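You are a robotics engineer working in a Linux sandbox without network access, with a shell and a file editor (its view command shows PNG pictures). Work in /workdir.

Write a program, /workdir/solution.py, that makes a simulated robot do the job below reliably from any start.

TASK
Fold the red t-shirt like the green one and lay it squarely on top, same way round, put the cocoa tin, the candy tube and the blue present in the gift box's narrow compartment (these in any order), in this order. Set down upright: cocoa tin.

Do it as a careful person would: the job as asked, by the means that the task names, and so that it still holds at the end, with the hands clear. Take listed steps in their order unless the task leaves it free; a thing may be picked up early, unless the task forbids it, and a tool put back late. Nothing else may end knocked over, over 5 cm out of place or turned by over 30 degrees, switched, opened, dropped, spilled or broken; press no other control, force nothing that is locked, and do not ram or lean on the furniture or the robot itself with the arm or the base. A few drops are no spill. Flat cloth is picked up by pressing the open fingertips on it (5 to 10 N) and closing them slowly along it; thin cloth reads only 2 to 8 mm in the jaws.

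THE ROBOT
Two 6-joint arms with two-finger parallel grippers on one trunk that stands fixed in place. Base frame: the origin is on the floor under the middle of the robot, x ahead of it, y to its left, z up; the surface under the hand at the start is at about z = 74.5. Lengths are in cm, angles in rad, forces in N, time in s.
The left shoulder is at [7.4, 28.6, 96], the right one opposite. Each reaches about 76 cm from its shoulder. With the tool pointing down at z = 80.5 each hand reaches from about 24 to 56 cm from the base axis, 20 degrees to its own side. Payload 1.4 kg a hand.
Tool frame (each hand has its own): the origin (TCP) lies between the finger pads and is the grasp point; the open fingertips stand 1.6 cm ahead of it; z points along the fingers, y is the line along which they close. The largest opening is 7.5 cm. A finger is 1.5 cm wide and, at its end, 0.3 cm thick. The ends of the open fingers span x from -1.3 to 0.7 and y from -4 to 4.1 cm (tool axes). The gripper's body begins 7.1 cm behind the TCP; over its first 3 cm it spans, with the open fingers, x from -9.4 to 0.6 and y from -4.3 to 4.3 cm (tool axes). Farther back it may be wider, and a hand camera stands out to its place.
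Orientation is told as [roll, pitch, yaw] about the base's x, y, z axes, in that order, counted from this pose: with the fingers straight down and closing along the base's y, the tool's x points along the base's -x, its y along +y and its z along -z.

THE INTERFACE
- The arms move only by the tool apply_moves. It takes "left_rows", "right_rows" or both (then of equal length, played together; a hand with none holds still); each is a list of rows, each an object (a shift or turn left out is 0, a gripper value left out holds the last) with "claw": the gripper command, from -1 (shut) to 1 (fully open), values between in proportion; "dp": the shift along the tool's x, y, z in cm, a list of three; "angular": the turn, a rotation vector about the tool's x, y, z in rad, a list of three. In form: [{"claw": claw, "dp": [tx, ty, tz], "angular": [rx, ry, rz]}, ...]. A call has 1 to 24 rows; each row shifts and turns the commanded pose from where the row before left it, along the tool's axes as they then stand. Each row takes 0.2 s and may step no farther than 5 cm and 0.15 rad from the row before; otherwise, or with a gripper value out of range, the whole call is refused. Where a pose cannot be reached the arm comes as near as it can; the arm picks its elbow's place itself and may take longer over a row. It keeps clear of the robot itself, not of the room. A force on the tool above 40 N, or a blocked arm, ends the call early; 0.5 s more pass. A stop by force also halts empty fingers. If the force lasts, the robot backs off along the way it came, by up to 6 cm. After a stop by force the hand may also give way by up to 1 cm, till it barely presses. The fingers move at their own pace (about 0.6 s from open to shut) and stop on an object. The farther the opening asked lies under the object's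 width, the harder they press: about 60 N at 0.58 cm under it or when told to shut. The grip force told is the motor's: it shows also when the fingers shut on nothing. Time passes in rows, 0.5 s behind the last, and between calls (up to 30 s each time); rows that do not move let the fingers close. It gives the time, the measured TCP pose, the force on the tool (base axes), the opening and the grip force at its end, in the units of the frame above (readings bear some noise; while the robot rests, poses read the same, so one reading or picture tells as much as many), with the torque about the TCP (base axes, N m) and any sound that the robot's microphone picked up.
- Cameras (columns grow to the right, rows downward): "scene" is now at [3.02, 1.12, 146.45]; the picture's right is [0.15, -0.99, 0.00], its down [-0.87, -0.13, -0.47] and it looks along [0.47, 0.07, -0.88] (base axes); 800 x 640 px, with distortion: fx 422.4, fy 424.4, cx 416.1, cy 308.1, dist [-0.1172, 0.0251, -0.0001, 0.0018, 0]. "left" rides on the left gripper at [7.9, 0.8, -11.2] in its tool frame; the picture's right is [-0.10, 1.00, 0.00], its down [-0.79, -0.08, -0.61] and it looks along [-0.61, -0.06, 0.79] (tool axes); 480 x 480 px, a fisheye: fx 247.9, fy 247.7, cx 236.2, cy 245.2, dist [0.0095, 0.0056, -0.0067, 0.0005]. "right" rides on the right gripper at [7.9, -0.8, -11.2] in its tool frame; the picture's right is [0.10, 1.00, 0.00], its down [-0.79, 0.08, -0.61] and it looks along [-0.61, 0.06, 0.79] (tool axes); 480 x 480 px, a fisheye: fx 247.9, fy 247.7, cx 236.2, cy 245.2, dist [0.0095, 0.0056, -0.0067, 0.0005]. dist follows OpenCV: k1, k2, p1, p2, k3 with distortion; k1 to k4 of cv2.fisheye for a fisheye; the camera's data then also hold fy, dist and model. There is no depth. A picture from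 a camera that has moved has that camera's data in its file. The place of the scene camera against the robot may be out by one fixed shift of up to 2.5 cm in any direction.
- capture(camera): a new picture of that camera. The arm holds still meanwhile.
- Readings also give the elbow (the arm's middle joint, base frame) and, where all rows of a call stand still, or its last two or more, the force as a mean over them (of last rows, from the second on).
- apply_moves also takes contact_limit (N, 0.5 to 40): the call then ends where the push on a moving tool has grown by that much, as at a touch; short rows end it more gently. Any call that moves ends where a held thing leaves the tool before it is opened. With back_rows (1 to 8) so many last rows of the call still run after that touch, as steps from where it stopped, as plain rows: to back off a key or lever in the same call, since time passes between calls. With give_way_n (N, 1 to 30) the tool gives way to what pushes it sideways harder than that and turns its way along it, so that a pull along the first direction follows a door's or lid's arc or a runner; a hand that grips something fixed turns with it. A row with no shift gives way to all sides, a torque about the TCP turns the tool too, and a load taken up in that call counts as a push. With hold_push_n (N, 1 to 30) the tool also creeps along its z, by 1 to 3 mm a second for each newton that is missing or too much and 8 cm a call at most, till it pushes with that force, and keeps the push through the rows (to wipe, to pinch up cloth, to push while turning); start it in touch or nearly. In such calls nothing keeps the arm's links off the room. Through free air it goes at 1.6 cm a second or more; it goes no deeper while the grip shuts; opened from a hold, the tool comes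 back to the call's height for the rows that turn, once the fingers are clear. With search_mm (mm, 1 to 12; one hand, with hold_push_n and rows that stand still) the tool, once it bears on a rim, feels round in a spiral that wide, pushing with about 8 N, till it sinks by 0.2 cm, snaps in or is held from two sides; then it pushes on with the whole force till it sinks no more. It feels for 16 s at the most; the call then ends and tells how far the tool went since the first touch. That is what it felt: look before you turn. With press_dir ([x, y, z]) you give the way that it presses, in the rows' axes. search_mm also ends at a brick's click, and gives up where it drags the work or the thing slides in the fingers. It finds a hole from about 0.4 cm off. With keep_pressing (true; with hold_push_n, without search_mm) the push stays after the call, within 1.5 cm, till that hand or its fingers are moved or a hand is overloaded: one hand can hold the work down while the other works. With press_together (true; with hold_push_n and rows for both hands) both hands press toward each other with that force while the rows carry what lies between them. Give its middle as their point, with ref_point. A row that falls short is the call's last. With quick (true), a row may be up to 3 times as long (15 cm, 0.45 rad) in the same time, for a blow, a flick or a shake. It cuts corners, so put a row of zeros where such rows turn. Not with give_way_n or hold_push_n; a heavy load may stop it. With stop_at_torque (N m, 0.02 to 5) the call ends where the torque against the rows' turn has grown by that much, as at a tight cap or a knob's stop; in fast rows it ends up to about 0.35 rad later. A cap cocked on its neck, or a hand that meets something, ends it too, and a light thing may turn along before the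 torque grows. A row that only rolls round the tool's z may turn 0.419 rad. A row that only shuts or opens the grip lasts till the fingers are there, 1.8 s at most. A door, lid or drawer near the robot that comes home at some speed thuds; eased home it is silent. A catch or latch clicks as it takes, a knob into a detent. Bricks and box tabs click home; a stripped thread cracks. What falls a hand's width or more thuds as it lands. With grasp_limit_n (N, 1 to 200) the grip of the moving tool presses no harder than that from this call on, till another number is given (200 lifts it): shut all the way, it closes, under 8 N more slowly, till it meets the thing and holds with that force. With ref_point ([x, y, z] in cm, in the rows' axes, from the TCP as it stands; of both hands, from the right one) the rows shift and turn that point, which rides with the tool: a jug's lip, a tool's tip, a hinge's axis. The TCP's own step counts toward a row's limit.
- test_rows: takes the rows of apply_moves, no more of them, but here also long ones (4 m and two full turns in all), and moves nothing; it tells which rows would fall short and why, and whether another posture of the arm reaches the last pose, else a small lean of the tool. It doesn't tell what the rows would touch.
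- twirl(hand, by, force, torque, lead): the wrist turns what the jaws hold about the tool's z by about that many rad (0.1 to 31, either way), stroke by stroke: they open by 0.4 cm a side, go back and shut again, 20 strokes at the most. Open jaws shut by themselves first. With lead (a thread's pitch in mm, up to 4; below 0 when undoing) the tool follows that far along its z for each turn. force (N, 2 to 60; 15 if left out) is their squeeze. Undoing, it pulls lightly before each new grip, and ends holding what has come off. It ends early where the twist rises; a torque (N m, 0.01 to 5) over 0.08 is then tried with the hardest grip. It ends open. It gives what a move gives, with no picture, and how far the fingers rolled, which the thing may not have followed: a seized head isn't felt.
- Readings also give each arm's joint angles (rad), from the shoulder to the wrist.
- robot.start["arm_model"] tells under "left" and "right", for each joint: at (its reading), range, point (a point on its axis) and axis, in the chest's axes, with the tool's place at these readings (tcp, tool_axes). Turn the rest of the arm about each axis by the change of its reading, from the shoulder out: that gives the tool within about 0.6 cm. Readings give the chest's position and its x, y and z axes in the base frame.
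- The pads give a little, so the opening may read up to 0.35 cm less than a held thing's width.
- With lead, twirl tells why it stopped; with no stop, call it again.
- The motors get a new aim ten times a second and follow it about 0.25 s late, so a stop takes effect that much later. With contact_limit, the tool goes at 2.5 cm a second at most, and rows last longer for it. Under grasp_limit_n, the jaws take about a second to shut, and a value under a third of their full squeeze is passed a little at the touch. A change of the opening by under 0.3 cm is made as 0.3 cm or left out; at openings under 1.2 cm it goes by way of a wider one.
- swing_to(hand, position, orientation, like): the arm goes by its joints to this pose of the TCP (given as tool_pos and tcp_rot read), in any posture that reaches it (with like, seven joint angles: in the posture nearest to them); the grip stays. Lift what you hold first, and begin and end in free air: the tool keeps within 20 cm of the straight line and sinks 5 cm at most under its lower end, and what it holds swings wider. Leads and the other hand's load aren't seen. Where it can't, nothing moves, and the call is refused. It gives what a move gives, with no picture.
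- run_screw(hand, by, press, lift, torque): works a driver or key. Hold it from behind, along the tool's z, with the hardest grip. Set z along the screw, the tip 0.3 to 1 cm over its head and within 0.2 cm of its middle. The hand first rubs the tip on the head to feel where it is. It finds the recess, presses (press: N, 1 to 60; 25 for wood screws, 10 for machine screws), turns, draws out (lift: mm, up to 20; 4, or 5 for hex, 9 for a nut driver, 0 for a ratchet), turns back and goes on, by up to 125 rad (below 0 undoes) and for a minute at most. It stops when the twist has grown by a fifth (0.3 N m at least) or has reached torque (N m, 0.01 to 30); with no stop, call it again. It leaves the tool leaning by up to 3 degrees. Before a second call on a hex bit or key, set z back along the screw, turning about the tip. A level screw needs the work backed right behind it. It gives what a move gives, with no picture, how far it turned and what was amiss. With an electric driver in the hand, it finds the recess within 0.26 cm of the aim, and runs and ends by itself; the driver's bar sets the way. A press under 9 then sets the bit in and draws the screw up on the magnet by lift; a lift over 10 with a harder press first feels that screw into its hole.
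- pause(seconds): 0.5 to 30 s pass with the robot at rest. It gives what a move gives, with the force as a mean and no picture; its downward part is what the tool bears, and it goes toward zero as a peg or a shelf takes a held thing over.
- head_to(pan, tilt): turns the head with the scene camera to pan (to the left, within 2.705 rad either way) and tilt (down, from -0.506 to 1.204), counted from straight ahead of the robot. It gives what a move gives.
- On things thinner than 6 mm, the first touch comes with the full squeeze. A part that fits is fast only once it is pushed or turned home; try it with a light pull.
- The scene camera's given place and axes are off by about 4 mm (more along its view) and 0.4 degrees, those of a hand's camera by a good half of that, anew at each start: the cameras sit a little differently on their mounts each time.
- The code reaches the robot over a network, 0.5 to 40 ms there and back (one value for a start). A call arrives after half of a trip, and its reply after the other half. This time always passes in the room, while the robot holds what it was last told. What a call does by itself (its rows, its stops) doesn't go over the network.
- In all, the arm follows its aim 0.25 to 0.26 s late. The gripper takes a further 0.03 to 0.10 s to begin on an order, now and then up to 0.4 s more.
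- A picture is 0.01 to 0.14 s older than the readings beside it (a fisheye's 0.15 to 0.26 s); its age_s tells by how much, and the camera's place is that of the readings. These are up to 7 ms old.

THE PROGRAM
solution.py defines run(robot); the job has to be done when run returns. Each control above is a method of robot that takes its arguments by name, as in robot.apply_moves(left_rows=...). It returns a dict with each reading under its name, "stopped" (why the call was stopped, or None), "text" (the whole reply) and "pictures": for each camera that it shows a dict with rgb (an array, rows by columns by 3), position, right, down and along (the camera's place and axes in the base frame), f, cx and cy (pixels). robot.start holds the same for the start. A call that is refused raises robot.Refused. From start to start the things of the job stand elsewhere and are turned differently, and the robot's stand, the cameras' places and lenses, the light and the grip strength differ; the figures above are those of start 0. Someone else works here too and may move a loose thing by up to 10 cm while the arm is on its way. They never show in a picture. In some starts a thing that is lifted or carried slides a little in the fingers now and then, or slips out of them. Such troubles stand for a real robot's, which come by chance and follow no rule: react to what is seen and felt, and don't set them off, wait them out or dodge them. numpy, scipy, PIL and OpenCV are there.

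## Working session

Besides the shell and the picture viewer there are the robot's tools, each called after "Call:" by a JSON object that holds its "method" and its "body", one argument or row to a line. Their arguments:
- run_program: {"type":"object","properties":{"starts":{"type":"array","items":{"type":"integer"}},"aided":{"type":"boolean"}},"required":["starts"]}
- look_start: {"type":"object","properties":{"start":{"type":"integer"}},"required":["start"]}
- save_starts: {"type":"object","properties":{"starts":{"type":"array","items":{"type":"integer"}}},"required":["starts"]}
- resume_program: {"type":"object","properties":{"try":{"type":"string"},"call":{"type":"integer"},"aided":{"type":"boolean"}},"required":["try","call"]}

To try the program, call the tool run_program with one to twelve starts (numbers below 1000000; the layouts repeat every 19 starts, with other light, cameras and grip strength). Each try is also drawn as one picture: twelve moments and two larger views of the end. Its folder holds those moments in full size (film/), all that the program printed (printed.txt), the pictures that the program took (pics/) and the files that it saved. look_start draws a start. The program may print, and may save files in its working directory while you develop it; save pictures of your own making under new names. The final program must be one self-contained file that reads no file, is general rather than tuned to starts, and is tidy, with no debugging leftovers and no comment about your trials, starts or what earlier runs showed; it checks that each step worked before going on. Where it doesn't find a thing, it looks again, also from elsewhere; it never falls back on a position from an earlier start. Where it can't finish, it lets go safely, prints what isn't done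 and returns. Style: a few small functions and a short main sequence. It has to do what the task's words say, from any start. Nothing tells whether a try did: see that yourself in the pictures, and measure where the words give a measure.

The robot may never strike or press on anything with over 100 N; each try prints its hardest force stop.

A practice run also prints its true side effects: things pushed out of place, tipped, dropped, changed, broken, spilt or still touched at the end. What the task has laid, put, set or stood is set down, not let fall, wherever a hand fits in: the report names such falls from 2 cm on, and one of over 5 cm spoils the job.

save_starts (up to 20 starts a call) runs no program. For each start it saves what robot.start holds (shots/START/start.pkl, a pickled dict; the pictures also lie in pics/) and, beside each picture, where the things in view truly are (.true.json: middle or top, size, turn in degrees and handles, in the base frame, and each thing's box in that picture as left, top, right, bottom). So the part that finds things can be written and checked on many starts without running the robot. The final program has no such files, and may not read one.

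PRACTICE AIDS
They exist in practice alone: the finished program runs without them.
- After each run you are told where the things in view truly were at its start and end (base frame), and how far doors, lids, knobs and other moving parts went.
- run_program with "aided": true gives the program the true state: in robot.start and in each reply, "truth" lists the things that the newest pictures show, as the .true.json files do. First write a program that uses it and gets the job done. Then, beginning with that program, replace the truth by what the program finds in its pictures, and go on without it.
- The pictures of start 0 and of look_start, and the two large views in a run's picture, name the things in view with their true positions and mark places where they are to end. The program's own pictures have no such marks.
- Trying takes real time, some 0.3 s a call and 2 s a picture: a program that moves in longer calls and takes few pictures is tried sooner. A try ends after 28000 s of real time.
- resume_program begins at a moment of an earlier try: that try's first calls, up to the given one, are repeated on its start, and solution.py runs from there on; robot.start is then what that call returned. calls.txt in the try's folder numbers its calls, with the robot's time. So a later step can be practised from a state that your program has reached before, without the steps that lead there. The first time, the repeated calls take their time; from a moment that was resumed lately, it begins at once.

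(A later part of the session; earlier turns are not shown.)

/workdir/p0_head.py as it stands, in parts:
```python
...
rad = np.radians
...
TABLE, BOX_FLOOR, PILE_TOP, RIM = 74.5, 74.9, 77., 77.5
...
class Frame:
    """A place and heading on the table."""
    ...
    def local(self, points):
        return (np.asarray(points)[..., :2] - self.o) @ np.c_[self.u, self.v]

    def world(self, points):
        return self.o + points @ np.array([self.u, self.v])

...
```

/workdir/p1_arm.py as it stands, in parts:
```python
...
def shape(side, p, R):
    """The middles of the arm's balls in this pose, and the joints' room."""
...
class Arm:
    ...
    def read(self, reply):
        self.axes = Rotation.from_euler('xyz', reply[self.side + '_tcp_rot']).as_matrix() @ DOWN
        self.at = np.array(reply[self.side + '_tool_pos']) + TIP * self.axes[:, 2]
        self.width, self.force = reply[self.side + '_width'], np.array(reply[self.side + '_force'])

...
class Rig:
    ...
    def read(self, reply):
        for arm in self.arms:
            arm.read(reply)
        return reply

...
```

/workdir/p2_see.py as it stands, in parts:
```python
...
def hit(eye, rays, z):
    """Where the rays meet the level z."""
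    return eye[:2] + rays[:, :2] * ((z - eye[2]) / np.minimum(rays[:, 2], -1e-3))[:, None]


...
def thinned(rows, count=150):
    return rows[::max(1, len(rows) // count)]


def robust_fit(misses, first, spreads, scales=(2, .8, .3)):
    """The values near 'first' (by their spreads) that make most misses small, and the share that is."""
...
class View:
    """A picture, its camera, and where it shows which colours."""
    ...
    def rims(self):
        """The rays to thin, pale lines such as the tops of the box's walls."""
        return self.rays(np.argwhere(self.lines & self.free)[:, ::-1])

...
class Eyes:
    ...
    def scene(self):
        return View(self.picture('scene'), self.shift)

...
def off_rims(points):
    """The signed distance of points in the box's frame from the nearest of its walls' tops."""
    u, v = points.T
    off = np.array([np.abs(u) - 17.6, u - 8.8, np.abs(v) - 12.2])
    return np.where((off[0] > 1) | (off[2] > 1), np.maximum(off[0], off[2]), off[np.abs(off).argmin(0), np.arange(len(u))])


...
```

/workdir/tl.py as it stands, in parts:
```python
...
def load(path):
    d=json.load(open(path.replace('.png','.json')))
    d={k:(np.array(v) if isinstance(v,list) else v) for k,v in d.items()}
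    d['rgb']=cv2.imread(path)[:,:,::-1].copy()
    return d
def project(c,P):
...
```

```bash
cd /workdir; cat p3_cloth.py dev.py main1.py
```

```text
# ---------------------------------------------------------------- the shirt

CLOTH = TABLE + .3
HEM_GRIP = 14.8


def survey(rig, eyes):
    rig.park()
    rig.robot.head_to(pan=.15, tilt=1.05)
    view = eyes.scene()
    red = view.border(largest(view.red), view.wood)
    shirt, _ = place(hit(view.eye, red, CLOTH), SHIRT)
    pile, _ = place(view.outline(largest(view.green), PILE_TOP - .5), PILE)
    box = find_box(view, pile.shifted(4.9 * pile.u))
    rim = view.border(opened(view.pale), view.wood)
    rim = rim[np.abs(outside(box.local(hit(view.eye, rim, RIM)), BOX)) < 1.2]
    eyes.level(view, [(red, shirt, SHIRT, CLOTH), (rim, box, BOX, RIM)])
    shirt, a = place(hit(view.eye, red, CLOTH), SHIRT, shirt)
    box = find_box(view, box)
    pile, c = place(view.outline(largest(view.green), PILE_TOP - .5), PILE, box.shifted(-4.9 * box.u))
    rig.wall = table_edge(view) - 1
    say('survey', rig.wall, fr(shirt), fr(box), fr(pile), np.round([a, c], 2), eyes.shift.round(1))
    return shirt, box, pile


def pinch(rig, spots, gap, z=CLOTH, force=7):
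    """Presses the open fingertips on the spots {arm: xy}, shuts them and lifts a little."""
    above = {arm: xyz(spot, z + 1.2 + arm.drop(gap)) for arm, spot in spots.items()}
    rig.shift({arm: above[arm] - arm.at for arm in spots}, gap=gap)
    rig.settle(above)
    free = {arm: (arm.p + 2 * UP, arm.angles) for arm in spots}
    press = {arm: pushing(arm.side, xyz(arm.p, z), arm.R, -force * UP) for arm in spots}
    rig.travel({arm: (xyz(arm.p, z - .3), arm.angles) for arm in spots},
               {arm: (p, angles_of(R)) for arm, (p, R) in press.items()}, step=.7, floor=TABLE - 5, weights=(4, 4, 4))
    log(rig, 'down', spots); say('   off', [(arm.at[:2] - spot).round(1) for arm, spot in spots.items()])
    rig.jaws(spots, 0.)
    log(rig, 'shut', spots)
    rig.travel(free, step=1.5, floor=TABLE - 5, weights=(3, 3, 3))
    say('   widths', [arm.width for arm in spots])


def half_fold(rig, eyes, shirt, box, bite=2.2):
    L, R = rig.arms
    across = {L: HEM_GRIP, R: -HEM_GRIP}
    gap = bite + 1.2

    def hands(frame, u, height, roll=0.):
        return {arm: (frame(u, v, TABLE + height), [frame.yaw + np.pi / 2, 0, rad(roll)]) for arm, v in across.items()}

    rig.travel({L: hands(shirt, 2, 14)[L], R: ((27, -12, 97), rad([40, 20, 0]))}, gap=gap)
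    rig.travel(hands(shirt, 1.5, 12), hands(shirt, bite - gap / 2, 4.5, -3), weights=(1, .5, 2))
    offsets = {arm: eyes.offset(arm, shirt.world(SHIRT), CLOTH, 2) for arm in across}
    shift = np.mean(list(offsets.values()), 0)
    eyes.shift[:2] += shift
    shirt, box = shirt.shifted(shift), box.shifted(shift)
    say('shirt', fr(shirt))
    pinch(rig, {arm: shirt(bite - gap / 2, v) + offsets[arm] - shift for arm, v in across.items()}, gap)
    if min(L.width, R.width) < .07:
        raise Trouble('missed the hem')
    near = max(30, shirt.world(SHIRT)[:, 0].min() - 1)
    clear = max(box(u, 12.5)[1] for u in (-12, 0)) + 28.5
    upper = Frame((near - 21.3, np.clip(shirt(28, 0)[1], clear, max(clear, 28))), 0.)
    say('aim', fr(upper))
    rig.travel(hands(shirt, 1, 6), hands(upper, 17, 14), hands(upper, 15.8, 25), hands(upper, 22, 21), hands(upper, 32, 14), step=2.5)
    offsets = {arm: eyes.offset(arm, upper.world(SHIRT), CLOTH, 3) for arm in across}
    left, right = (upper(34, v) + offsets[arm] for arm, v in across.items())
    yaw = heading(left - right) - np.pi / 2
    upper = Frame((left + right) / 2 - 34 * unit(yaw), yaw)
    say('upper', fr(upper))
    end = hands(upper, 39.2, 1.6, 10)
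    rig.travel(hands(upper, 35.5, 12), hands(upper, 38.2, 6.5), end, step=1.5)
    rig.settle({arm: p for arm, (p, _) in end.items()})
    log(rig, 'there')
    rig.jaws(across, 3.)
    rig.shift({arm: xyz(1.5 * upper.u, TABLE + .4 + arm.drop(3.) - arm.at[2]) for arm in across}, step=.8)
    rig.shift({arm: xyz(2.5 * upper.u, 0) for arm in across}, step=1.)
    log(rig, 'wiped')
    rig.park()
    return upper, shift


def find_upper(eyes, guess, z=CLOTH):
    """The frame of the shirt's upper half, by the sleeves that lie flat, and the outline of all of it."""
    view = eyes.scene()
    cloth = largest(view.red)
    points = view.outline(cloth, CLOTH, view.wood)
    upper = guess
    for reach in (5, 1.5):
        local = upper.local(points)
        upper, share = place(points[(np.abs(local[:, 1]) > 18.5) & (np.abs(outside(local, SHIRT)) < reach)], SHIRT, upper)
    outline = view.outline(cloth, z)
    say('found upper', fr(upper), round(share, 2))
    tell(eyes.rig, upper)
    return upper, outline


def side_fold(rig, eyes, upper, outline, bite=2.4):
    L = rig.L
    gap = bite + 1.2
    cuff = Frame(upper(30.5, -23.85), upper.yaw - rad(30))
    spot = cuff(0, bite - gap / 2)

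    def hand(u, v, height, yaw, roll):
        return {L: (upper(u, v, TABLE + height), [upper.yaw + rad(yaw), 0, rad(roll)])}

    rig.travel({L: (xyz(spot, 88), [cuff.yaw, 0, 0])}, {L: (xyz(spot, TABLE + 4.5), [cuff.yaw, 0, rad(3)])}, gap=gap, weights=(1, .5, 2))
    pinch(rig, {L: spot + eyes.offset(L, thinned(outline), CLOTH)}, gap)
    if L.width < .07:
        raise Trouble('missed the sleeve')
    rig.travel(hand(31, -21, 6, -15, 10), hand(31.5, -16, 11, 0, 5), hand(32, -8.5, 13.5, 0, 0), hand(32, -.5, 10, 5, -15), hand(32, 4, 3, 15, -35), step=2)
    rig.settle({L: upper(32, 4, TABLE + 3)})
    log(rig, 'there', [L])
    rig.jaws([L], 2.5)
    rig.shift({L: xyz(upper.v * 3, .3)})
    rig.park()


def lay(rig, eyes, upper, outline, pile):
    L, R = rig.arms
    u, v = upper.local(outline).T
    near = np.median(u[(u < u.min() + 2.5) & (np.abs(v) < 6)])
    side = (v < -4) & (u > near + 2) & (u < 39)
    edge = np.poly1d(np.polyfit(u[side], v[side], 1))
    say('near %.1f edge v %.1f..%.1f' % (near, edge(near), edge(42)))
    along = {L: 38.2, R: near + 1.9}
    lean = {L: rad([-3, 0, -35]), R: rad([10, 23, 5])}

    def at_edge(arm, v, z, angles):
        return {arm: (upper(along[arm], edge(along[arm]) + v, z), angles + [upper.yaw, 0, 0])}

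    def lifted(v, z):
        return at_edge(L, v, z, lean[L]) | at_edge(R, v, z, lean[R])

    def over(v, height, slope=0.):
        """The hands over the pile, where the cloth runs up to them leaning left by the slope."""
        return {arm: (pile(u - (near + 44.4) / 2, v + extra * np.sin(rad(slope)), PILE_TOP + height + extra * np.cos(rad(slope))),
                      lean[arm] + [pile.yaw, 0, -rad(slope) / 4 * (arm is R)])
                for arm, u in along.items() for extra in [(-8.3 - edge(u)) * .7]}

    for arm, angles in ((L, rad([0, 0, 6])), (R, rad([10, 20, 8]))):
        if arm is R:
            rig.travel({R: ((28, -8, 92), rad([10, 20, 0]))}, gap=6.)
        rig.travel(at_edge(arm, -3 * (arm is R), 86, angles), at_edge(arm, .3, TABLE + 6, angles), weights=(1.2, .7, 4), gap=6.)
        spot = upper(along[arm], edge(along[arm]) + .3) + eyes.offset(arm, thinned(outline), TABLE + 1.5)
        pinch(rig, {arm: spot}, 6., TABLE + .5)
        if arm.width < .07:
            raise Trouble('missed the edge')
        if arm is L:
            rig.travel({L: (xyz(L.p, TABLE + 3), lean[L] + [upper.yaw, 0, 0])})
    free = dict(floor=RIM, weights=(1, 1, .5))
    rig.travel(lifted(1, 90), lifted(-6, 106), over(2, 33), step=2.5, weights=(1, 1, .5))
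    rig.robot.pause(seconds=1)
    rig.travel(over(1, 31), over(-6, 24), over(-10, 19), over(-9, 16.5), step=1.5, **free)
    log(rig, 'hinge'); snap(rig, 'right')
    end = over(5.5, 3, 90)
    rig.travel(over(-3, 14.5, 30), over(2, 10.5, 55), over(5, 6, 75), end, step=1.5, floor=RIM)
    rig.settle({arm: p for arm, (p, _) in end.items()})
    log(rig, 'laid'); snap(rig, 'left', 'right'); rig.read(rig.robot.pause(seconds=.5)); tell(rig, pile, 'LAID')
    rig.jaws(along, 6.)
    rig.shift({arm: xyz(pile.v, 6) for arm in along})
    rig.park()

def say(*a):
    with open('log.txt', 'a') as f:
        print(*a, file=f)

_read = Rig.read
def _r(self, reply):
    self.last = reply
    return _read(self, reply)
Rig.read = _r

def log(rig, name, arms=None):
    say('%-7s t=%.0f' % (name, rig.last['t']), ' | '.join('%s %s d%s a%s F%s w %.2f' % (
        a.side[0], a.at.round(1), (a.p - a.at).round(1), np.degrees(angles_of(a.axes)).round(), a.force.round(0), a.width) for a in arms or rig.arms))

def truth(r, name):
    return next((t for t in r.get('truth', []) if t['name'].startswith(name)), None)

def shirt_frame(r):
    c = np.array(truth(r, 'red')['own_corners'])[:, :2]
    return Frame((c[0] + c[1]) / 2, heading(c[1] - c[0]) - np.pi / 2)

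def true_frame(r, name):
    b = truth(r, name)
    return Frame(b['centre'], rad(b['yaw'] + 90))

def fr(F):
    return '(%.1f %.1f %.0f°)' % (*F.o, np.degrees(F.yaw))

def snap(rig, *cams):
    rig.robot.pause(seconds=.5)
    for c in cams:
        r = rig.robot.capture(camera=c)
    return r

def tell(rig, F, name=''):
    t = truth(rig.last, 'red') or truth(rig.robot.pause(seconds=.5), 'red')
    if t:
        say('TRUE', name, 'corners', F.local(np.array(t['corners'])).round(1).tolist(), 'own', F.local(np.array(t['own_corners'])).round(1).tolist(), 'neck', F.local(np.array(t['neck'])).round(1), 'top', t['top_z'])


def run(robot):
    rig = Rig(robot)
    eyes = Eyes(rig)
    G = true_frame(robot.start, 'folded green')
    say('true', fr(shirt_frame(robot.start)), fr(true_frame(robot.start, 'flat gift')), fr(G))
    try:
        shirt, box, pile = survey(rig, eyes)
        upper, shift = half_fold(rig, eyes, shirt, box)
        pile = pile.shifted(shift); say('pile', fr(pile))
        upper, outline = find_upper(eyes, upper)
        side_fold(rig, eyes, upper, outline)
        upper, outline = find_upper(eyes, upper, TABLE + 1.5)
        lay(rig, eyes, upper, outline, pile)
        eyes.scene(); rig.read(robot.pause(seconds=.5))
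        tell(rig, G, 'END')
    except Trouble as e:
        log(rig, 'TROUBLE'); say(e); snap(rig, 'scene', 'left', 'right')
        rig.jaws(rig.arms, 5.)
    rig.park()
    pack_all(rig, eyes, find_box(eyes.scene(), box))
```

```bash
cd /workdir; cat p4_items.py; cat fin.py; ls runs | tail -12
```

```text
# ---------------------------------------------------------------- the gifts

COMPARTMENT = 13.25
STACK_TOP = 81.8
FINGER = np.array([[.7, .3, 0], [-1.3, .3, 0], [.6, .9, -3], [-4, .9, -3], [.6, 1.8, -7], [-8, 1.8, -7]])


class Gift:
    """A gift's size, its slot in the box, its colours (body, top), and how it was last seen."""

    def __init__(self, name, width, height, sides, slot, colours):
        self.name, self.width, self.height, self.slot, self.colours = name, width, height, slot, colours
        self.grip, self.opening = .77 * height, min(width + 2.6, 7.5)
        self.steady = .5 * np.arctan2(width, height)
        self.round = sides > 4
        self.radius = width / 2 / (1 if self.round else np.sqrt(.5))
        self.ring = self.radius * unit((np.arange(sides) + .5) * 2 * np.pi / sides).T
        self.middle, self.yaw, self.lying, self.failed = None, 0., False, []

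    @property
    def axis(self):
        return xyz(unit(self.yaw), 0) if self.lying else UP

    def rings(self, middle, yaw, lying):
        """The rims of its foot, of its lid's lower edge and of its top."""
        points = [xyz(p, z) for z in (-self.height / 2, self.height / 2 - .9, self.height / 2) for p in self.ring]
        return middle + Rotation.from_euler('yz', [lying * np.pi / 2, yaw]).apply(points)

    def block(self):
        """The gift as an obstacle: frame, half sizes, rounding and top."""
        if self.lying or not self.round:
            half = (self.height if self.lying else self.width) / 2, self.width / 2
            return Frame(self.middle, self.yaw), half, 0, self.middle[2] + self.width / 2
        return Frame(self.middle, 0), (0, 0), self.radius, self.middle[2] + self.height / 2


def make_gifts():
    return [Gift('cocoa tin', 4.6, 6., 16, -.7, ('brown', 'gold')),
            Gift('candy tube', 3.6, 7.5, 16, 6.1, ('stripes', 'white')),
            Gift('blue present', 4.2, 3.6, 4, -7.6, ('blue', 'blue'))]


def votes_for(view, gift):
    """Where the picture speaks for (1) or against (-1) the gift's body and its top, and where to start looking."""
    cloth = grown(opened(view.red & ~view.brown & ~grown(view.white, 3), 9), 9)
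    body, top = (getattr(view, colour) & view.free & ~cloth for colour in gift.colours)
    seeds = opened(body | top & view.gold, 2)
    size = 7 if view.lens is cv2 else 17
    body = closed(opened(body, 2), size)
    against = view.free & (view.bare | view.pale & ~top) & ~closed(seeds, 2 * size)
    return [own * 1. - (against & ~own) for own in (body, top)], grown(seeds, size)


def likeness(view, votes, rings):
    """The votes within a gift's outline in the picture, the outline's area, and the contrast across it."""
    foot, neck, top = view.pixels(rings).reshape(3, -1, 2).astype(np.float32)
    outline = cv2.convexHull(np.vstack([foot, top]))[:, 0]
    (x0, y0), (x1, y1) = np.clip([outline.min(0), outline.max(0) + 2], 0, view.free.shape[::-1]).astype(int)
    if x1 <= x0 or y1 <= y0:
        return 0, 1, 0
    parts = [(1, np.vstack([foot, neck])), (2, np.vstack([neck, top]))]
    lid, axis = rings[-len(top):].mean(0), rings[-1] - rings[len(top) - 1]
    labels = np.zeros((y1 - y0, x1 - x0), np.uint8)
    for label, points in parts if (view.eye - lid) @ axis > 0 else parts[::-1]:
        cv2.fillConvexPoly(labels, cv2.convexHull((16 * (points - [x0, y0])).astype(np.int32)), label, shift=4)
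    sides = np.roll(outline, -1, 0) - outline
    lengths = np.linalg.norm(sides, axis=1) + 1e-6
    points = outline[:, None] + sides[:, None] * np.linspace(.05, .95, 10)[:, None]
    across = (sides[:, ::-1] * [1.3, -1.3] / lengths[:, None])[:, None]
    inner, outer = (cv2.remap(view.colour, (points + s * across).astype(np.float32), None, cv2.INTER_LINEAR) for s in (-1, 1))
    contrast = np.tanh(np.linalg.norm(inner - outer, axis=2) / .45).mean(1) @ lengths / lengths.sum()
    return sum(vote[y0:y1, x0:x1][labels == k + 1].sum() for k, vote in enumerate(votes)), cv2.contourArea(outline) + 1, contrast


def fit_outline(view, votes, rings_at, first, steps, doubts):
    """The values near the first for which rings_at(values) suit the picture best: score, share of votes, values."""
    x = first = np.array(first, float)
    area = likeness(view, votes, rings_at(x))[1]

    def score(x):
        votes_in, _, contrast = likeness(view, votes, rings_at(x))
        return votes_in / area + contrast * (scale < .4) - .02 * np.sum(((x - first) / doubts) ** 2)

    for scale in (1, .5, .3, .15, .07):
        best = score(x)
        for _ in range(6):
            before = best
            for step in scale * np.vstack([steps, np.negative(steps)]):
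                if (value := score(x + step)) > best:
                    x, best = x + step, value
            if best == before:
                break
    votes_in, final, contrast = likeness(view, votes, rings_at(x))
    return best * area + (final - area) * contrast, votes_in / final, x


def find_gift(view, gift, z_doubt=.2, near=None):
    """Looks for the gift in the picture, or only near a place, and notes how it stands. Tells whether it is there."""
    votes, seeds = votes_for(view, gift)
    _, _, stats, centres = cv2.connectedComponentsWithStats(seeds.astype(np.uint8))
    fits = []
    for k in 1 + np.argsort(-stats[1:, 4])[:6]:
        spot = hit(view.eye, view.rays([centres[k]]), TABLE + 2.5)[0]
        area = (gift.width * view.K[0, 0] / np.linalg.norm(xyz(spot, TABLE + 2.5) - view.eye)) ** 2
        if not (15 < spot[0] < 85 and -58 < spot[1] < 30 and .3 < stats[k, 4] / area < 7):
            continue
        poses = [(False, 0)] + [(True, yaw) for yaw in rad([0, 90, 180, 270])] if gift.round else [(False, 0), (False, .8)]
        for lying, yaw in poses:
            z = TABLE + (gift.width if lying else gift.height) / 2
            sight = xyz(spot, z) - view.eye
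            steps = [[1, 0, 0, 0], [0, 1, 0, 0], [*1.5 * sight / np.linalg.norm(sight), 0], [0, 0, 0, .4]]
            score, share, x = fit_outline(view, votes, lambda x: gift.rings(x[:3], x[3], lying), [*spot, z, yaw],
                                          steps[:3 if gift.round and not lying else 4], [9, 9, z_doubt, 9])
            fits.append((score / area - .1 * lying, share, x[:3], x[3], lying))
    fits.sort(key=lambda fit: -fit[0])
    say('find', gift.name, *['%.2f %.2f %s %d %d;' % (a, q, b.round(1), np.degrees(c), d) for a, q, b, c, d in fits[:2]])
    if not fits or fits[0][1] < .25:
        return False
    gift.middle, gift.yaw, gift.lying = fits[0][2:]
    return True


def refind_gift(view, gift):
    """Corrects the gift's place by a hand camera's picture. Tells whether it is still about there."""
    axes = Rotation.align_vectors([gift.middle - view.eye], [UP])[0].as_matrix()
    _, share, x = fit_outline(view, votes_for(view, gift)[0], lambda x: gift.rings(gift.middle + axes @ x[:3], gift.yaw + x[3], gift.lying),
                              np.zeros(4), np.diag([1, 1, .8, .2])[:3 if gift.round and not gift.lying else 4], [2, 2, .8, .3])
    say('refind', gift.name, round(share, 2), (axes @ x[:3]).round(1), np.degrees(x[3]).round())
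    if share < .3 or np.linalg.norm(x[:3]) > 3:
        return False
    gift.middle, gift.yaw = gift.middle + axes @ x[:3], gift.yaw + x[3]
    return True


def in_hand(view, arm, gift, held):
    """The gift's rims in the tool's axes as the hand's camera shows them, for it may slide between the pads."""
    def slid(x):
        return (held - [0, 0, -1.2]) @ turned([0, x[2], 0]).T + [x[0], x[3], x[1] - 1.2]

    _, share, x = fit_outline(view, votes_for(view, gift)[0], lambda x: arm.at + slid(x) @ arm.axes.T, np.zeros(4),
                              np.vstack([np.diag([.8, .8, .15, .3]), [-.6, .8, 0, 0], [-.4, 0, .15, 0]]), [1.2, 1.2, .2, .25])
    say('in hand', round(share, 2), x.round(2))
    return slid(x) if share > .3 else held


def box_blocks(box):
    """The box's walls and the shirts in it as obstacles."""
    walls = [(17.8, 0, .3, 12.5), (8.8, 0, .3, 12.5), (-17.8, 0, .3, 12.5), (0, 12.3, 18, .3), (0, -12.3, 18, .3)]
    return ([(Frame(box(u, v), box.yaw), half, 0, RIM) for u, v, *half in walls]
            + [(Frame(box(-4.9, 0), box.yaw), (11.5, 10), 0, STACK_TOP)])


def distance(points, radii, blocks):
    """The least distance of balls from the blocks."""
    return min((beyond(np.c_[beyond(np.abs(frame.local(points)) - half) - rounding, points[:, 2] - top]) - radii).min()
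               for frame, half, rounding, top in blocks)


def clearance(rig, p, angles, gap, blocks):
    """How clear of everything (cm) the right hand is in this pose."""
    R = tool(angles)
    fingers = np.vstack([FINGER + [0, gap / 2, 0], (FINGER + [0, gap / 2, 0]) * [1, -1, 1]])
    points = np.vstack([p + fingers @ R.T, shape('right', p, R)[0][2:]])
    clear = distance(points, np.r_[np.full(len(fingers), -.5), RADII[2:]], blocks)
    platform = beyond(np.c_[points[:len(fingers), 0] - 17, points[:len(fingers), 2] - 87]).min()
    return min(clear, 2 * platform, 2 - 2 * rig.lacks({rig.R: (p, R)}, TABLE - .5).max())


def grasp_point(gift, middle, angles, axis=UP):
    """Where the fingertips are when they hold the gift."""
    return middle + (gift.grip - gift.height / 2) * axis + tool(angles) @ [.5, 0, 1.1]


def leeway(rig, p, angles, gap, blocks):
    """The least clearance on the way to that pose along the fingers."""
    return min(clearance(rig, p - back * tool(angles)[:, 2], angles, gap, blocks) for back in (0, 4, 8))


def takes(rig, gift, blocks):
    """The ways to take the gift: merit, the hand's angles, and the hand's tilt once the gift is upright."""
    outward = heading(gift.middle[:2] - BASE['right'])
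    period = np.pi if gift.lying else np.pi / 2
    yaws = rad(np.arange(-100, 101, 10)) if gift.round and not gift.lying else (gift.yaw - outward) % period - np.arange(-1, 3) * period
    return [(leeway(rig, grasp_point(gift, gift.middle, angles, gift.axis), angles, gift.opening, blocks) - .3 * abs(yaw)
             - sum(np.linalg.norm(angles - tried) < .3 for tried in gift.failed),
             angles, tilt + gift.lying * np.pi / 2 * np.cos(angles[0] - gift.yaw))
            for yaw in yaws if abs(yaw) < 2 for tilt in rad(np.arange(-55 * gift.lying, 51, 5)) for angles in [np.array([outward + yaw, tilt, 0])]]


def puts(rig, gift, blocks, spot, yaws, tilts):
    """The ways to stand the gift on the spot: merit, the hand's angles, and the spot."""
    middle = spot + gift.height / 2 * UP
    return [(leeway(rig, grasp_point(gift, middle, angles), angles, gift.width + 1.6, blocks), angles, spot)
            for yaw in yaws for tilt in tilts for angles in [np.array([yaw, tilt, 0])]]


def pairing(gift, starts, ends):
    """The best take and put that leave the gift about upright: merit, angles, angles and spot."""
    return max(((min(a, b) + .1 * max(a, b) - .5 * abs(put[1]) - .7 * abs(put[1] - tilt) / gift.steady, take, put, spot)
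                for a, take, tilt in starts for b, put, spot in ends if abs(put[1] - tilt) <= gift.steady),
               key=lambda plan: plan[0], default=(-99, None, None, None))


def plan_gift(rig, gift, blocks, box):
    """The best move of the gift into its slot or else to a place from where it can be taken there."""
    starts = takes(rig, gift, blocks)
    ends = [(merit - abs(put[0] - box.yaw) - .6 * nearer, put, spot) for nearer in (0, .9) for merit, put, spot in
            puts(rig, gift, blocks, box(COMPARTMENT - nearer, gift.slot, BOX_FLOOR), box.yaw + rad([-10, 0, 10, 20, 30]), rad(np.arange(0, 46, 5)))]
    plan = pairing(gift, starts, ends)
    best, put, _ = max(ends, key=lambda end: end[0])
    if plan[0] > min(best, 1.5) - 1.2:
        return plan
    tilt = max(starts, key=lambda start: start[0] - .5 * abs(start[2] - put[1]))[2]
    ends = []
    for spot in (np.array([x, y, TABLE]) for x in range(32, 57, 4) for y in np.arange(rig.wall + 6, 15, 3)):
        if distance(spot[None], gift.radius + 2.5, blocks) > 0 and abs(box.local(spot)[1]) > 12:
            yaws = heading(spot[:2] - BASE['right']) + rad([-30, 0, 30] if tilt >= 0 else [-90, -60, 60, 90])
            again = max(puts(rig, gift, blocks, spot, yaws if tilt >= 0 else yaws[:1] + np.pi / 2, [put[1]]), key=lambda end: end[0])
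            ends += [(min(merit, again[0]) - .01 * np.linalg.norm(spot - gift.middle), angles, spot) for merit, angles, _ in
                     puts(rig, gift, blocks, spot, [again[1][0]] if tilt >= 0 else yaws, [tilt])]
    detour = pairing(gift, starts, ends)
    return (detour[0] - 1,) + detour[1:] if detour[0] > plan[0] + .7 else plan


def carry_height(held, stops, blocks):
    """By how much the stops (point, angles) must rise for the hand and the points it holds to pass over everything."""
    poses = [(p + (q - p) * t, tool(a + (b - a) * t)) for (p, a), (q, b) in zip(stops, stops[1:]) for t in np.linspace(0, 1, 9)]
    points = np.vstack([np.vstack([p + held @ R.T, shape('right', p, R)[0]]) for p, R in poses])
    radii = np.tile(np.r_[np.zeros(len(held)), RADII], len(poses))
    return next((rise for rise in range(4, 13) if distance(points + rise * UP, radii, blocks) > 1.6), 13)


def take_gift(rig, eyes, gift, take):
    """Grips the gift where the hand's camera shows it. Gives its rims in the tool's axes."""
    R = rig.R

    def before(back):
        return grasp_point(gift, gift.middle, take, gift.axis) - back * tool(take)[:, 2]

    high = max(before(8)[2], 90)
    rig.travel({R: (xyz(R.p, max(R.p[2], high)), R.angles)}, {R: (xyz(before(8), high), take)}, {R: (before(8), take)}, gap=gift.opening)
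    for back in (4, 0):
        if not refind_gift(eyes.hand(R), gift):
            raise Trouble(f'the {gift.name} is no longer where it was')
        if gift.lying or not gift.round:
            take[0] += (gift.yaw - take[0] + np.pi / 4) % (np.pi / 2) - np.pi / 4
        rig.travel({R: (before(back) + R.p - R.at, take)}, step=1.5, floor=TABLE - 2, weights=(3, 3, 3))
        rig.settle({R: before(back)}, 1)
    rig.jaws([R], 0., grasp_limit_n=20)
    log(rig, 'grip', [R]); say('   want', before(0).round(1))
    if abs(R.width - gift.width) > .7:
        raise Trouble('missed the ' + gift.name)
    return (gift.rings(gift.middle, gift.yaw, gift.lying) - R.at) @ R.axes


def resting(gift, held, axes, spot):
    """Where the fingertips are when the gift that they hold in these axes rests on the spot."""
    rims = held @ axes.T
    return spot - xyz(rims[:2 * len(gift.ring)].mean(0), rims[:, 2].min())


def set_down(rig, eyes, gift, held, spot, box):
    """Lowers the gift on the spot, by what the hand's camera shows of it and of the box."""
    R = rig.R
    hover = R.p, R.angles
    for _ in range(3):
        view = eyes.hand(R)
        held = in_hand(view, R, gift, held)
        fix = in_compartment(box, spot) and fix_hand(R, view, view.rims(), lambda points: off_rims(box.local(points)), RIM, 1.)
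        shift, turn = fix or (np.zeros(3), np.eye(3))
        lean = np.arcsin(np.clip((turn @ R.axes @ (held[-1] - held[len(gift.ring) - 1]))[:2] @ unit(R.angles[0]) / gift.height, -1, 1))
        if abs(lean) > .7 * gift.steady:
            rig.travel({R: (R.p, R.angles + [0, lean - np.clip(lean, -.5 * gift.steady, .5 * gift.steady), 0])}, weights=(3, 3, 3))
        for height in (3.6, 1.2):
            goal = resting(gift, held, turn @ R.axes, spot) - shift + height * UP
            rig.shift({R: goal - R.at}, step=1.)
            rig.settle({R: goal})
        log(rig, 'low %d' % np.degrees(lean), [R]); say('   want', goal.round(1))
        if R.at[2] < goal[2] + .8:
            rig.shift({R: xyz([0, 0], goal[2] - 2 - R.at[2])}, step=.6)
            log(rig, 'set', [R])
            return
        rig.travel({R: hover}, step=2)
    raise Trouble(f'the {gift.name} does not go down')


def move_gift(rig, eyes, gift, plan, blocks, box):
    R = rig.R
    _, take, put, spot = plan
    say('plan', gift.name, round(plan[0], 1), np.degrees(take[:2]).round(), np.degrees(put[:2]).round(), box.local(spot).round(1))
    held = take_gift(rig, eyes, gift, take)
    stops = [(R.p, take), (resting(gift, held, tool(put), spot), put)]
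    if in_compartment(box, spot):
        beside = xyz(box.u + box.v * (np.clip(box.local(R.p)[1], -16, 16) - gift.slot), 0)
        stops.insert(1, (stops[1][0] + beside, (take + 2 * put) / 3))
    rise = carry_height(held, stops, blocks) + 1
    way = [{R: (p + rise * UP, angles)} for p, angles in stops]
    try:
        rig.travel(*way, step=2.5, weights=(1, 3, 3))
        set_down(rig, eyes, gift, held, spot, box)
    except Trouble as trouble:
        log(rig, 'TROUBLE', [R]); say(trouble)
        if R.width > gift.width - 1 and 'left the tool' not in str(trouble):
            rig.travel({R: (xyz(R.p, way[-1][R][0][2]), R.angles)}, way[0], {R: stops[0]}, step=2)
        raise
    finally:
        rig.move({R: [(None, None, gift.width + 1.8)]}, rows=3)
        rig.shift({R: -5 * R.R[:, 2] + 2 * UP}, step=2)
    gift.middle = spot + gift.height / 2 * UP


def in_compartment(box, point):
    return np.all(np.abs(box.local(point) - [COMPARTMENT, 0]) < [4.2, 12])


def pack_all(rig, eyes, box):
    gifts = make_gifts()
    for _ in range(12):
        rig.park()
        view = eyes.scene()
        seen = [gift for gift in gifts if find_gift(view, gift)]
        loose = [gift for gift in seen if not in_compartment(box, gift.middle) or gift.lying and gift is gifts[0]]
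        if not loose:
            break
        blocks = {gift: box_blocks(box) + [other.block() for other in seen if other is not gift] for gift in loose}
        plans = {gift: plan_gift(rig, gift, blocks[gift], box) for gift in loose}
        gift = max(loose, key=lambda gift: plans[gift][0])
        try:
            move_gift(rig, eyes, gift, plans[gift], blocks[gift], box)
        except Trouble as trouble:
            log(rig, 'TROUBLE', [rig.R]); say(trouble); snap(rig, 'right')
            gift.failed.append(plans[gift][1])
            rig.jaws([rig.R], gift.opening)
# fin.py out cols scale z files : scene pictures seen from above round the true green shirt (camera calibrated on the box), with its true outline
import sys,re,pickle,json
from tl import *
exec(open('p0_head.py').read()); exec(open('p2_see.py').read())
out,cols,s,z=sys.argv[1],int(sys.argv[2]),float(sys.argv[3]),float(sys.argv[4]); ims=[]; cal={}
for f in sys.argv[5:]:
    d=f.split('/pics')[0]; n=int(d.split('start')[1])%19
    T={t['name']:t for t in json.load(open(f'shots/{n}/pics/000_scene.true.json'))['things']}
    G,B=(Frame(T[k]['centre'],rad(T[k]['yaw']+90)) for k in ('folded green t-shirt','flat gift box'))
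    if d not in cal:
        import glob
        v=View(load(sorted(glob.glob(d+'/pics/*scene.png'))[1])); _,_,rays=find_box(v); rays=thinned(rays)
        cal[d]=robust_fit(lambda x:outside(B.local(hit(v.eye+x,rays,RIM)),BOX),[0,0,-1],[2,2,2])[0]
    c=load(f); c['position']=c['position']+cal[d]
    U,V=np.meshgrid(np.arange(17,-16,-1/s),np.arange(15,-15,-1/s),indexing='ij')
    P=G.world(np.stack([U,V],-1)); uv=project(c,np.dstack([P,U*0+z])).astype(np.float32)
    im=cv2.remap(c['rgb'],uv[...,0],uv[...,1],cv2.INTER_CUBIC)[:,:,::-1]; im=np.ascontiguousarray(np.clip(255*(im/255.)**.7*1.1,0,255).astype('uint8'))
    cv2.rectangle(im,(int((15-9.45)*s),int((17-11.45)*s)),(int((15+9.45)*s),int((17+11.45)*s)),(255,255,0),1)
    cv2.putText(im,d[5:8]+'_'+d[14:]+'/'+f.split('/')[-1][:3],(3,12),0,0.45,(255,255,255),1); ims.append(im)
rows=[np.hstack(ims[i:i+cols]) for i in range(0,len(ims),cols)]; w=max(r.shape[1] for r in rows)
cv2.imwrite(out,np.vstack([np.pad(r,((0,0),(0,w-r.shape[1]),(0,0))) for r in rows]))
018_start0
018_start10
018_start12
018_start14
018_start3
019_start10
020_start1
020_start10
020_start12
020_start14
020_start16
020_start2
```

```bash
cd /workdir; cat tl.py ort.py mont.py; ls runs/020_start10 runs/020_start10/pics runs/020_start10/film
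```

```text
import numpy as np, cv2, json
def load(path):
    d=json.load(open(path.replace('.png','.json')))
    d={k:(np.array(v) if isinstance(v,list) else v) for k,v in d.items()}
    d['rgb']=cv2.imread(path)[:,:,::-1].copy()
    return d
def project(c,P):
    P=np.asarray(P,float); d=P-c['position']
    x,y,z=d@c['right'],d@c['down'],d@c['along']
    k=c['dist']
    if c['model']=='fisheye':
        r=np.hypot(x,y)+1e-9; t=np.arctan2(r,z); t2=t*t
        s=t*(1+t2*(k[0]+t2*(k[1]+t2*(k[2]+t2*k[3]))))/r
        u,v=x*s,y*s
    else:
        x,y=x/z,y/z; r2=x*x+y*y; s=1+r2*(k[0]+r2*(k[1]+r2*k[4]))
        u=x*s+2*k[2]*x*y+k[3]*(r2+2*x*x); v=y*s+k[2]*(r2+2*y*y)+2*k[3]*x*y
    return np.stack([u*c['f']+c['cx'],v*c['fy']+c['cy']],-1)
def ortho(c,z=74.7,xr=(10,90),yr=(-55,75),s=8,grid=True):
    X,Y=np.meshgrid(np.arange(xr[1],xr[0],-1/s),np.arange(yr[1],yr[0],-1/s),indexing='ij')
    uv=project(c,np.stack([X,Y,X*0+z],-1)).astype(np.float32)
    im=cv2.remap(c['rgb'],uv[...,0],uv[...,1],cv2.INTER_CUBIC)[:,:,::-1].copy()
    if grid:
        for x in range(int(np.ceil(xr[0]/10)*10),int(xr[1]),10):
            cv2.putText(im,str(x),(0,int((xr[1]-x)*s)),0,0.4,(255,255,255),1)
            for y in range(int(np.ceil(yr[0]/10)*10),int(yr[1]),10):
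                cv2.drawMarker(im,(int((yr[1]-y)*s),int((xr[1]-x)*s)),(255,255,255),cv2.MARKER_CROSS,5)
        for y in range(int(np.ceil(yr[0]/10)*10),int(yr[1]),10):
            cv2.putText(im,str(y),(int((yr[1]-y)*s),10),0,0.4,(255,255,255),1)
    return im
import sys
from tl import *
# ort.py out cols scale x0 x1 y0 y1 z files
out,cols,s=sys.argv[1],int(sys.argv[2]),float(sys.argv[3]); x0,x1,y0,y1,z=map(float,sys.argv[4:9])
ims=[]
for f in sys.argv[9:]:
    im=ortho(load(f),z,(x0,x1),(y0,y1),s)
    im=np.clip(255*(im/255.)**0.7*1.1,0,255).astype(np.uint8)
    cv2.putText(im,f.split('/')[-3][:3]+'_'+f.split('/')[-3][9:]+'/'+f.split('/')[-1][:-4],(20,im.shape[0]-6),0,0.5,(255,255,255),1); ims.append(im)
rows=[np.hstack(ims[i:i+cols]) for i in range(0,len(ims),cols)]
w=max(r.shape[1] for r in rows)
cv2.imwrite(out,np.vstack([np.pad(r,((0,0),(0,w-r.shape[1]),(0,0))) for r in rows]))
import sys,cv2,numpy as np,glob
# mont.py out cols size files...
out,cols,h=sys.argv[1],int(sys.argv[2]),int(sys.argv[3])
ims=[]
for f in sys.argv[4:]:
    im=cv2.imread(f); im=cv2.resize(im,(int(im.shape[1]*h/im.shape[0]),h),interpolation=cv2.INTER_AREA)
    cv2.putText(im,f.split('/')[-1][:-4],(3,14),0,0.5,(255,255,255),1); ims.append(im)
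rows=[np.hstack(ims[i:i+cols]) for i in range(0,len(ims),cols)]
w=max(r.shape[1] for r in rows)
cv2.imwrite(out,np.vstack([np.pad(r,((0,0),(0,w-r.shape[1]),(0,0))) for r in rows]))
runs/020_start10:
calls.txt
film
film.png
log.txt
pics
printed.txt
solution.py

runs/020_start10/film:
00_0s.png
01_11s.png
02_36s.png
03_47s.png
04_70s.png
05_90s.png
06_114s.png
07_131s.png
08_153s.png
09_175s.png
10_206s.png
11_227s.png

runs/020_start10/pics:
000_left.json
000_left.png
000_right.json
000_right.png
000_scene.json
000_scene.png
005_scene.json
005_scene.png
010_left.json
010_left.png
012_right.json
012_right.png
022_left.json
022_left.png
024_right.json
024_right.png
036_scene.json
036_scene.png
039_left.json
039_left.png
057_scene.json
057_scene.png
060_left.json
060_left.png
073_right.json
073_right.png
089_right.json
089_right.png
095_left.json
095_left.png
096_right.json
096_right.png
103_scene.json
103_scene.png
106_scene.json
106_scene.png
108_scene.json
108_scene.png
112_right.json
112_right.png
115_right.json
115_right.png
121_right.json
121_right.png
132_scene.json
132_scene.png
135_right.json
135_right.png
139_right.json
139_right.png
144_right.json
144_right.png
156_scene.json
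156_scene.png
159_right.json
159_right.png
163_right.json
163_right.png
169_right.json
169_right.png
180_scene.json
180_scene.png
```

```bash
cd /workdir; cat > fin.py <<'EOF'
# fin.py out cols scale z files : scene pictures seen from above round the true green shirt (camera calibrated on the box), with its true outline
# a run folder in place of a file means its last scene picture
import sys,re,pickle,json,glob,os
from tl import *
say=lambda *a:None
exec(open('p0_head.py').read()); exec(open('p2_see.py').read())
out,cols,s,z=sys.argv[1],int(sys.argv[2]),float(sys.argv[3]),float(sys.argv[4]); ims=[]; cal={}
for f in sys.argv[5:]:
    if os.path.isdir(f): f=sorted(glob.glob(f+'/pics/*scene.png'))[-1]
    d=f.split('/pics')[0]; n=int(d.split('start')[1])%19
    T={t['name']:t for t in json.load(open(f'shots/{n}/pics/000_scene.true.json'))['things']}
    G,B=(Frame(T[k]['centre'],rad(T[k]['yaw']+90)) for k in ('folded green t-shirt','flat gift box'))
    if d not in cal:
        v=View(load(sorted(glob.glob(d+'/pics/*scene.png'))[1])); rays=v.rims()
        rays=thinned(rays[np.abs(off_rims(B.local(hit(v.eye,rays,RIM))))<2.5],400)
        cal[d]=robust_fit(lambda x:off_rims(B.local(hit(v.eye+x,rays,RIM))),[0,0,-1],[2,2,2])[0]
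    c=load(f); c['position']=c['position']+cal[d]
    U,V=np.meshgrid(np.arange(25,-16,-1/s),np.arange(15,-15,-1/s),indexing='ij')
    P=G.world(np.stack([U,V],-1)); uv=project(c,np.dstack([P,U*0+z])).astype(np.float32)
    im=cv2.remap(c['rgb'],uv[...,0],uv[...,1],cv2.INTER_CUBIC)[:,:,::-1]; im=np.ascontiguousarray(np.clip(255*(im/255.)**.7*1.1,0,255).astype('uint8'))
    cv2.rectangle(im,(int((15-9.45)*s),int((25-11.45)*s)),(int((15+9.45)*s),int((25+11.45)*s)),(255,255,0),1)
    cv2.putText(im,d[5:8]+'_'+d[14:]+'/'+f.split('/')[-1][:3],(3,12),0,0.45,(255,255,255),1); ims.append(im)
rows=[np.hstack(ims[i:i+cols]) for i in range(0,len(ims),cols)]; w=max(r.shape[1] for r in rows)
cv2.imwrite(out,np.vstack([np.pad(r,((0,0),(0,w-r.shape[1]),(0,0))) for r in rows]))
EOF
python fin.py v/f1.png 4 11 79.5 runs/020_start10 runs/020_start14 runs/020_start16 runs/020_start2; for s in 10 14 16 2; do echo == $s; grep -E "^(TRUE (LAID|END)|near|pile|true|laid)" runs/020_start$s/log.txt; done
```

```text
== 10
true (21.9 31.1 -2°) (35.0 -10.1 1°) (30.1 -10.2 0°)
pile (31.1 -11.0 1°)
near 21.0 edge v -7.7..-10.1
laid    t=122 l [36.5 -4.5 79.9] d[ 0.1  0.1 -0.2] a[ -4.  -4. -35.] F[-4.  2. -0.] w 0.51 | r [21.2 -6.1 79.9] d[0.3 0.9 0.1] a[ 13.  22. -18.] F[-0. -3.  1.] w 0.31
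TRUE LAID corners [[9.1, 7.6], [-9.8, 8.6], [-10.3, -9.9], [9.9, -10.9]] own [[9.0, 4.5], [10.3, -7.0], [1.5, -0.6], [-1.0, 1.2]] neck [ 9.4 -1.9] top 81.6
TRUE END corners [[10.5, 7.0], [-9.3, 7.7], [-9.0, -11.2], [11.2, -11.7]] own [[9.9, 3.8], [11.4, -7.6], [2.5, -1.4], [0.0, 0.3]] neck [10.5 -2.8] top 81.2
== 14
true (31.0 33.5 -3°) (54.9 -12.1 7°) (50.0 -12.7 6°)
pile (49.9 -10.4 7°)
near 21.8 edge v -6.9..-7.9
laid    t=121 l [53.9 -5.  80.2] d[ 1.3  1.2 -1.4] a[  6.  -1. -43.] F[ 0. -2.  1.] w 0.96 | r [40.4 -6.7 80. ] d[-1.2 -1.1 -1. ] a[ 21.  35. -14.] F[2. 1. 1.] w 0.67
TRUE LAID corners [[7.5, 6.9], [-9.3, 6.8], [-12.4, -9.6], [6.4, -12.4]] own [[7.8, 5.3], [4.1, -4.6], [-0.2, 0.4], [-1.5, -1.8]] neck [ 8.4 -1.8] top 82.1
TRUE END corners [[7.8, 9.3], [-9.2, 9.7], [-12.1, -7.7], [6.7, -10.1]] own [[8.2, 7.3], [4.4, -2.3], [-0.1, 2.7], [-1.4, 0.5]] neck [8.6 0.3] top 82.0
== 16
true (30.6 18.8 6°) (52.7 -21.4 -14°) (47.9 -20.2 -14°)
pile (48.0 -20.1 -13°)
near 22.2 edge v -8.6..-9.6
laid    t=131 l [ 54.1 -15.4  80.4] d[ 0.8  0.7 -1.8] a[-24.  32. -35.] F[-2.  0.  2.] w 0.63 | r [ 40.6 -12.4  80. ] d[-0.6 -0.  -0.8] a[ 3. 31. -4.] F[ 1. -0.  0.] w 0.66
TRUE LAID corners [[-9.5, 7.7], [-9.5, -9.8], [12.6, -8.8], [10.6, 8.9]] own [[10.6, 8.9], [12.1, -4.5], [3.8, -0.6], [-1.5, 5.1]] neck [10.3  0.6] top 82.9
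TRUE END corners [[-9.2, 9.1], [-9.2, -9.8], [12.8, -8.6], [9.5, 10.5]] own [[10.2, 8.5], [12.2, -4.4], [3.9, -0.5], [-1.5, 5.2]] neck [10.4  0.7] top 82.3
== 2
true (24.8 25.4 4°) (49.0 -16.2 -2°) (44.1 -16.1 -3°)
pile (44.0 -16.1 -2°)
near 22.0 edge v -7.3..-8.9
laid    t=131 l [ 48.5 -10.7  79.9] d[ 1.8  0.7 -1.2] a[ -3.  -1. -44.] F[-8.  4.  2.] w 0.73 | r [ 35.  -11.   80.1] d[-0.2  0.3 -0.2] a[ 14.  33. -17.] F[ 1. -3. -1.] w 0.66
TRUE LAID corners [[-8.7, 7.7], [-12.0, -9.1], [9.6, -10.0], [9.4, 7.2]] own [[9.5, 5.2], [9.2, -5.3], [0.1, -1.8], [-2.2, 1.4]] neck [ 8.1 -0.3] top 84.1
```

View /workdir/v/f1.png

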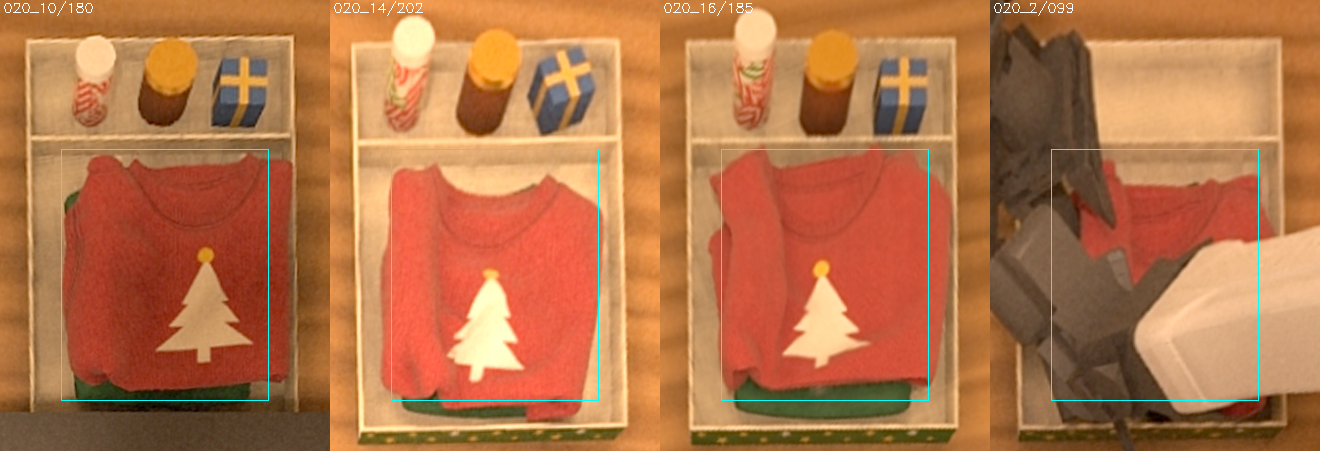

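```bash
cd /workdir; ls runs/020_start16/pics/*.png | head -20 | xargs -n1 basename | tr '\n' ' '; grep -vE "^(find|refind|in hand|plan|grip|low|set|   want|box)" runs/020_start16/log.txt | cut -c1-230 | head -50
```

```text
000_left.png 000_right.png 000_scene.png 005_scene.png 010_left.png 012_right.png 021_left.png 023_right.png 035_scene.png 039_left.png 056_scene.png 059_left.png 073_right.png 087_right.png 093_left.png 094_right.png 101_scene.png 104_scene.png 106_scene.png 110_right.png true (30.6 18.8 6°) (52.7 -21.4 -14°) (47.9 -20.2 -14°)
survey -53.25 (31.0 18.3 6°) (53.2 -21.6 -14°) (48.4 -20.6 -13°) [1. 1.] [ 0.   0.  -1.6]
fix left [ 0.2 -0.1 -0. ] [-0. -1.  2.] 1.0 360
fix right [ 0.7 -0.8 -0. ] [-0. -1.  2.] 1.0 268
shirt (30.6 18.8 6°)
down    t=16 l [29.3 33.2 74.6] d[-0.7  0.1 -0.5] a[96.  1. -2.] F[ 1. -0.  2.] w 3.40 | r [32.3  4.3 74.7] d[-0.9 -0.6 -1.8] a[96.  1. -2.] F[ 1. -0.  6.] w 3.43
   off [array([-0.5,  0. ]), array([-0.1, -0.2])]
shut    t=26 l [29.4 33.1 74.6] d[-0.9  0.1 -0.5] a[96.  1. -3.] F[-1. -1.  6.] w 0.33 | r [32.6  4.4 74.7] d[-1.2 -0.7 -1.8] a[96.  0. -3.] F[ 0. -1.  6.] w 0.26
   widths [0.3, 0.26]
aim (8.7 22.3 0°)
fix left [ 0.1  1.5 -0.2] [-1. -2. -1.] 0.86 356
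fix right [-0.8 -0.3 -0.3] [-1. -2. -0.] 0.86 357
upper (9.1 20.6 2°)
there   t=40 l [47.6 36.5 76.3] d[-0.3  0.2 -1. ] a[91. -1.  9.] F[-0.  0.  1.] w 0.30 | r [48.7  7.2 76. ] d[ 0.1 -0.6 -1.6] a[92. 15. -9.] F[1. 1. 1.] w 0.26
wiped   t=44 l [51.6 37.2 75.1] d[-0.3 -0.3 -0.8] a[92. -0.  9.] F[-7. -0.  0.] w 2.97 | r [52.7  7.  75.7] d[ 0.1 -0.4 -1.8] a[ 92.  18. -13.] F[-2. -0.  1.] w 3.04
pile (48.0 -20.1 -13°)
found upper (10.1 17.7 7°) 1.0
TRUE  corners [[34.8, 25.1], [24.7, 20.3], [24.5, -20.2], [34.5, -25.2]] own [[39.2, -16.8], [42.1, 15.2], [34.8, 25.1], [34.5, -25.2]] neck [43.3 -0.1] top 77.1
fix left [0.5 0.4 0. ] [-2.  0.  2.] 1.0 221
down    t=59 l [42.6 -1.7 74.8] d[-0.5  0.2 -2.4] a[-23.   3.   3.] F[-5.  5.  6.] w 3.56
   off [array([-0.4,  0.3])]
shut    t=60 l [42.8 -1.4 74.8] d[-0.7 -0.1 -2.4] a[-23.   3.   4.] F[-0.  1.  8.] w 0.23
   widths [0.23]
there   t=68 l [41.7 25.6 77.6] d[-0.5 -0.1 -0.6] a[ 22.   1. -34.] F[1. 0. 1.] w 0.23
found upper (10.2 17.3 7°) 1.0
TRUE  corners [[34.8, 25.1], [24.7, 20.4], [22.6, -8.6], [42.1, -9.0]] own [[43.3, -3.4], [41.8, 15.0], [34.8, 25.1], [33.7, 3.4]] neck [43.  -0.4] top 78.3
near 22.2 edge v -8.6..-9.6
fix left [ 0.1 -0.   0.4] [ 2. -1.  2.] 1.0 290
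down    t=84 l [48.9 12.8 75.1] d[-0.5  0.5 -2.3] a[7. 1. 6.] F[-1. -0.  5.] w 6.04
   off [array([-0.2,  0. ])]
shut    t=94 l [48.6 13.4 75.3] d[-0.2 -0.1 -2.5] a[ 7. -0.  7.] F[-2.  1.  8.] w 0.76
   widths [0.73]
fix right [0.5 0.  0. ] [-3.  0.  3.] 1.0 211
down    t=108 r [34.5 11.6 75.4] d[-2.  -2.6 -3.7] a[15. 22. 12.] F[-2. -2.  9.] w 6.04
   off [array([-0.1, -0.1])]
shut    t=110 r [34.4 11.5 75.2] d[-1.9 -2.4 -3.4] a[15. 22. 12.] F[ 0. -1.  8.] w 0.69
   widths [0.66]
hinge   t=123 l [ 50.1 -30.4  94.8] d[ 0.6  0.4 -0.6] a[  7.  13. -76.] F[-6.  4. -0.] w 0.66 | r [ 36.8 -27.5  94. ] d[ 0.1  0.7 -0.2] a[-4. 22.  4.] F[ 1. -1.  1.] w 0.66
laid    t=131 l [ 54.1 -15.4  80.4] d[ 0.8  0.7 -1.8] a[-24.  32. -35.] F[-2.  0.  2.] w 0.63 | r [ 40.6 -12.4  80. ] d[-0.6 -0.  -0.8] a[ 3. 31. -4.] F[ 1. -0.  0.] w 0.66
TRUE LAID corners [[-9.5, 7.7], [-9.5, -9.8], [12.6, -8.8], [10.6, 8.9]] own [[10.6, 8.9], [12.1, -4.5], [3.8, -0.6], [-1.5, 5.1]] neck [10.3  0.6] top 82.9
TRUE END corners [[-9.2, 9.1], [-9.2, -9.8], [12.8, -8.6], [9.5, 10.5]] own [[10.2, 8.5], [12.2, -4.4], [3.9, -0.5], [-1.5, 5.2]] neck [10.4  0.7] top 82.3
fix right [-0.2  0.3  0.4] [-1.  1.  1.] 0.89 208
fix right [-0.2  0.5 -0.2] [-1. -1.  1.] 0.93 204
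fix right [-0.1  0.1 -0. ] [-0. -1.  1.] 0.93 203
```

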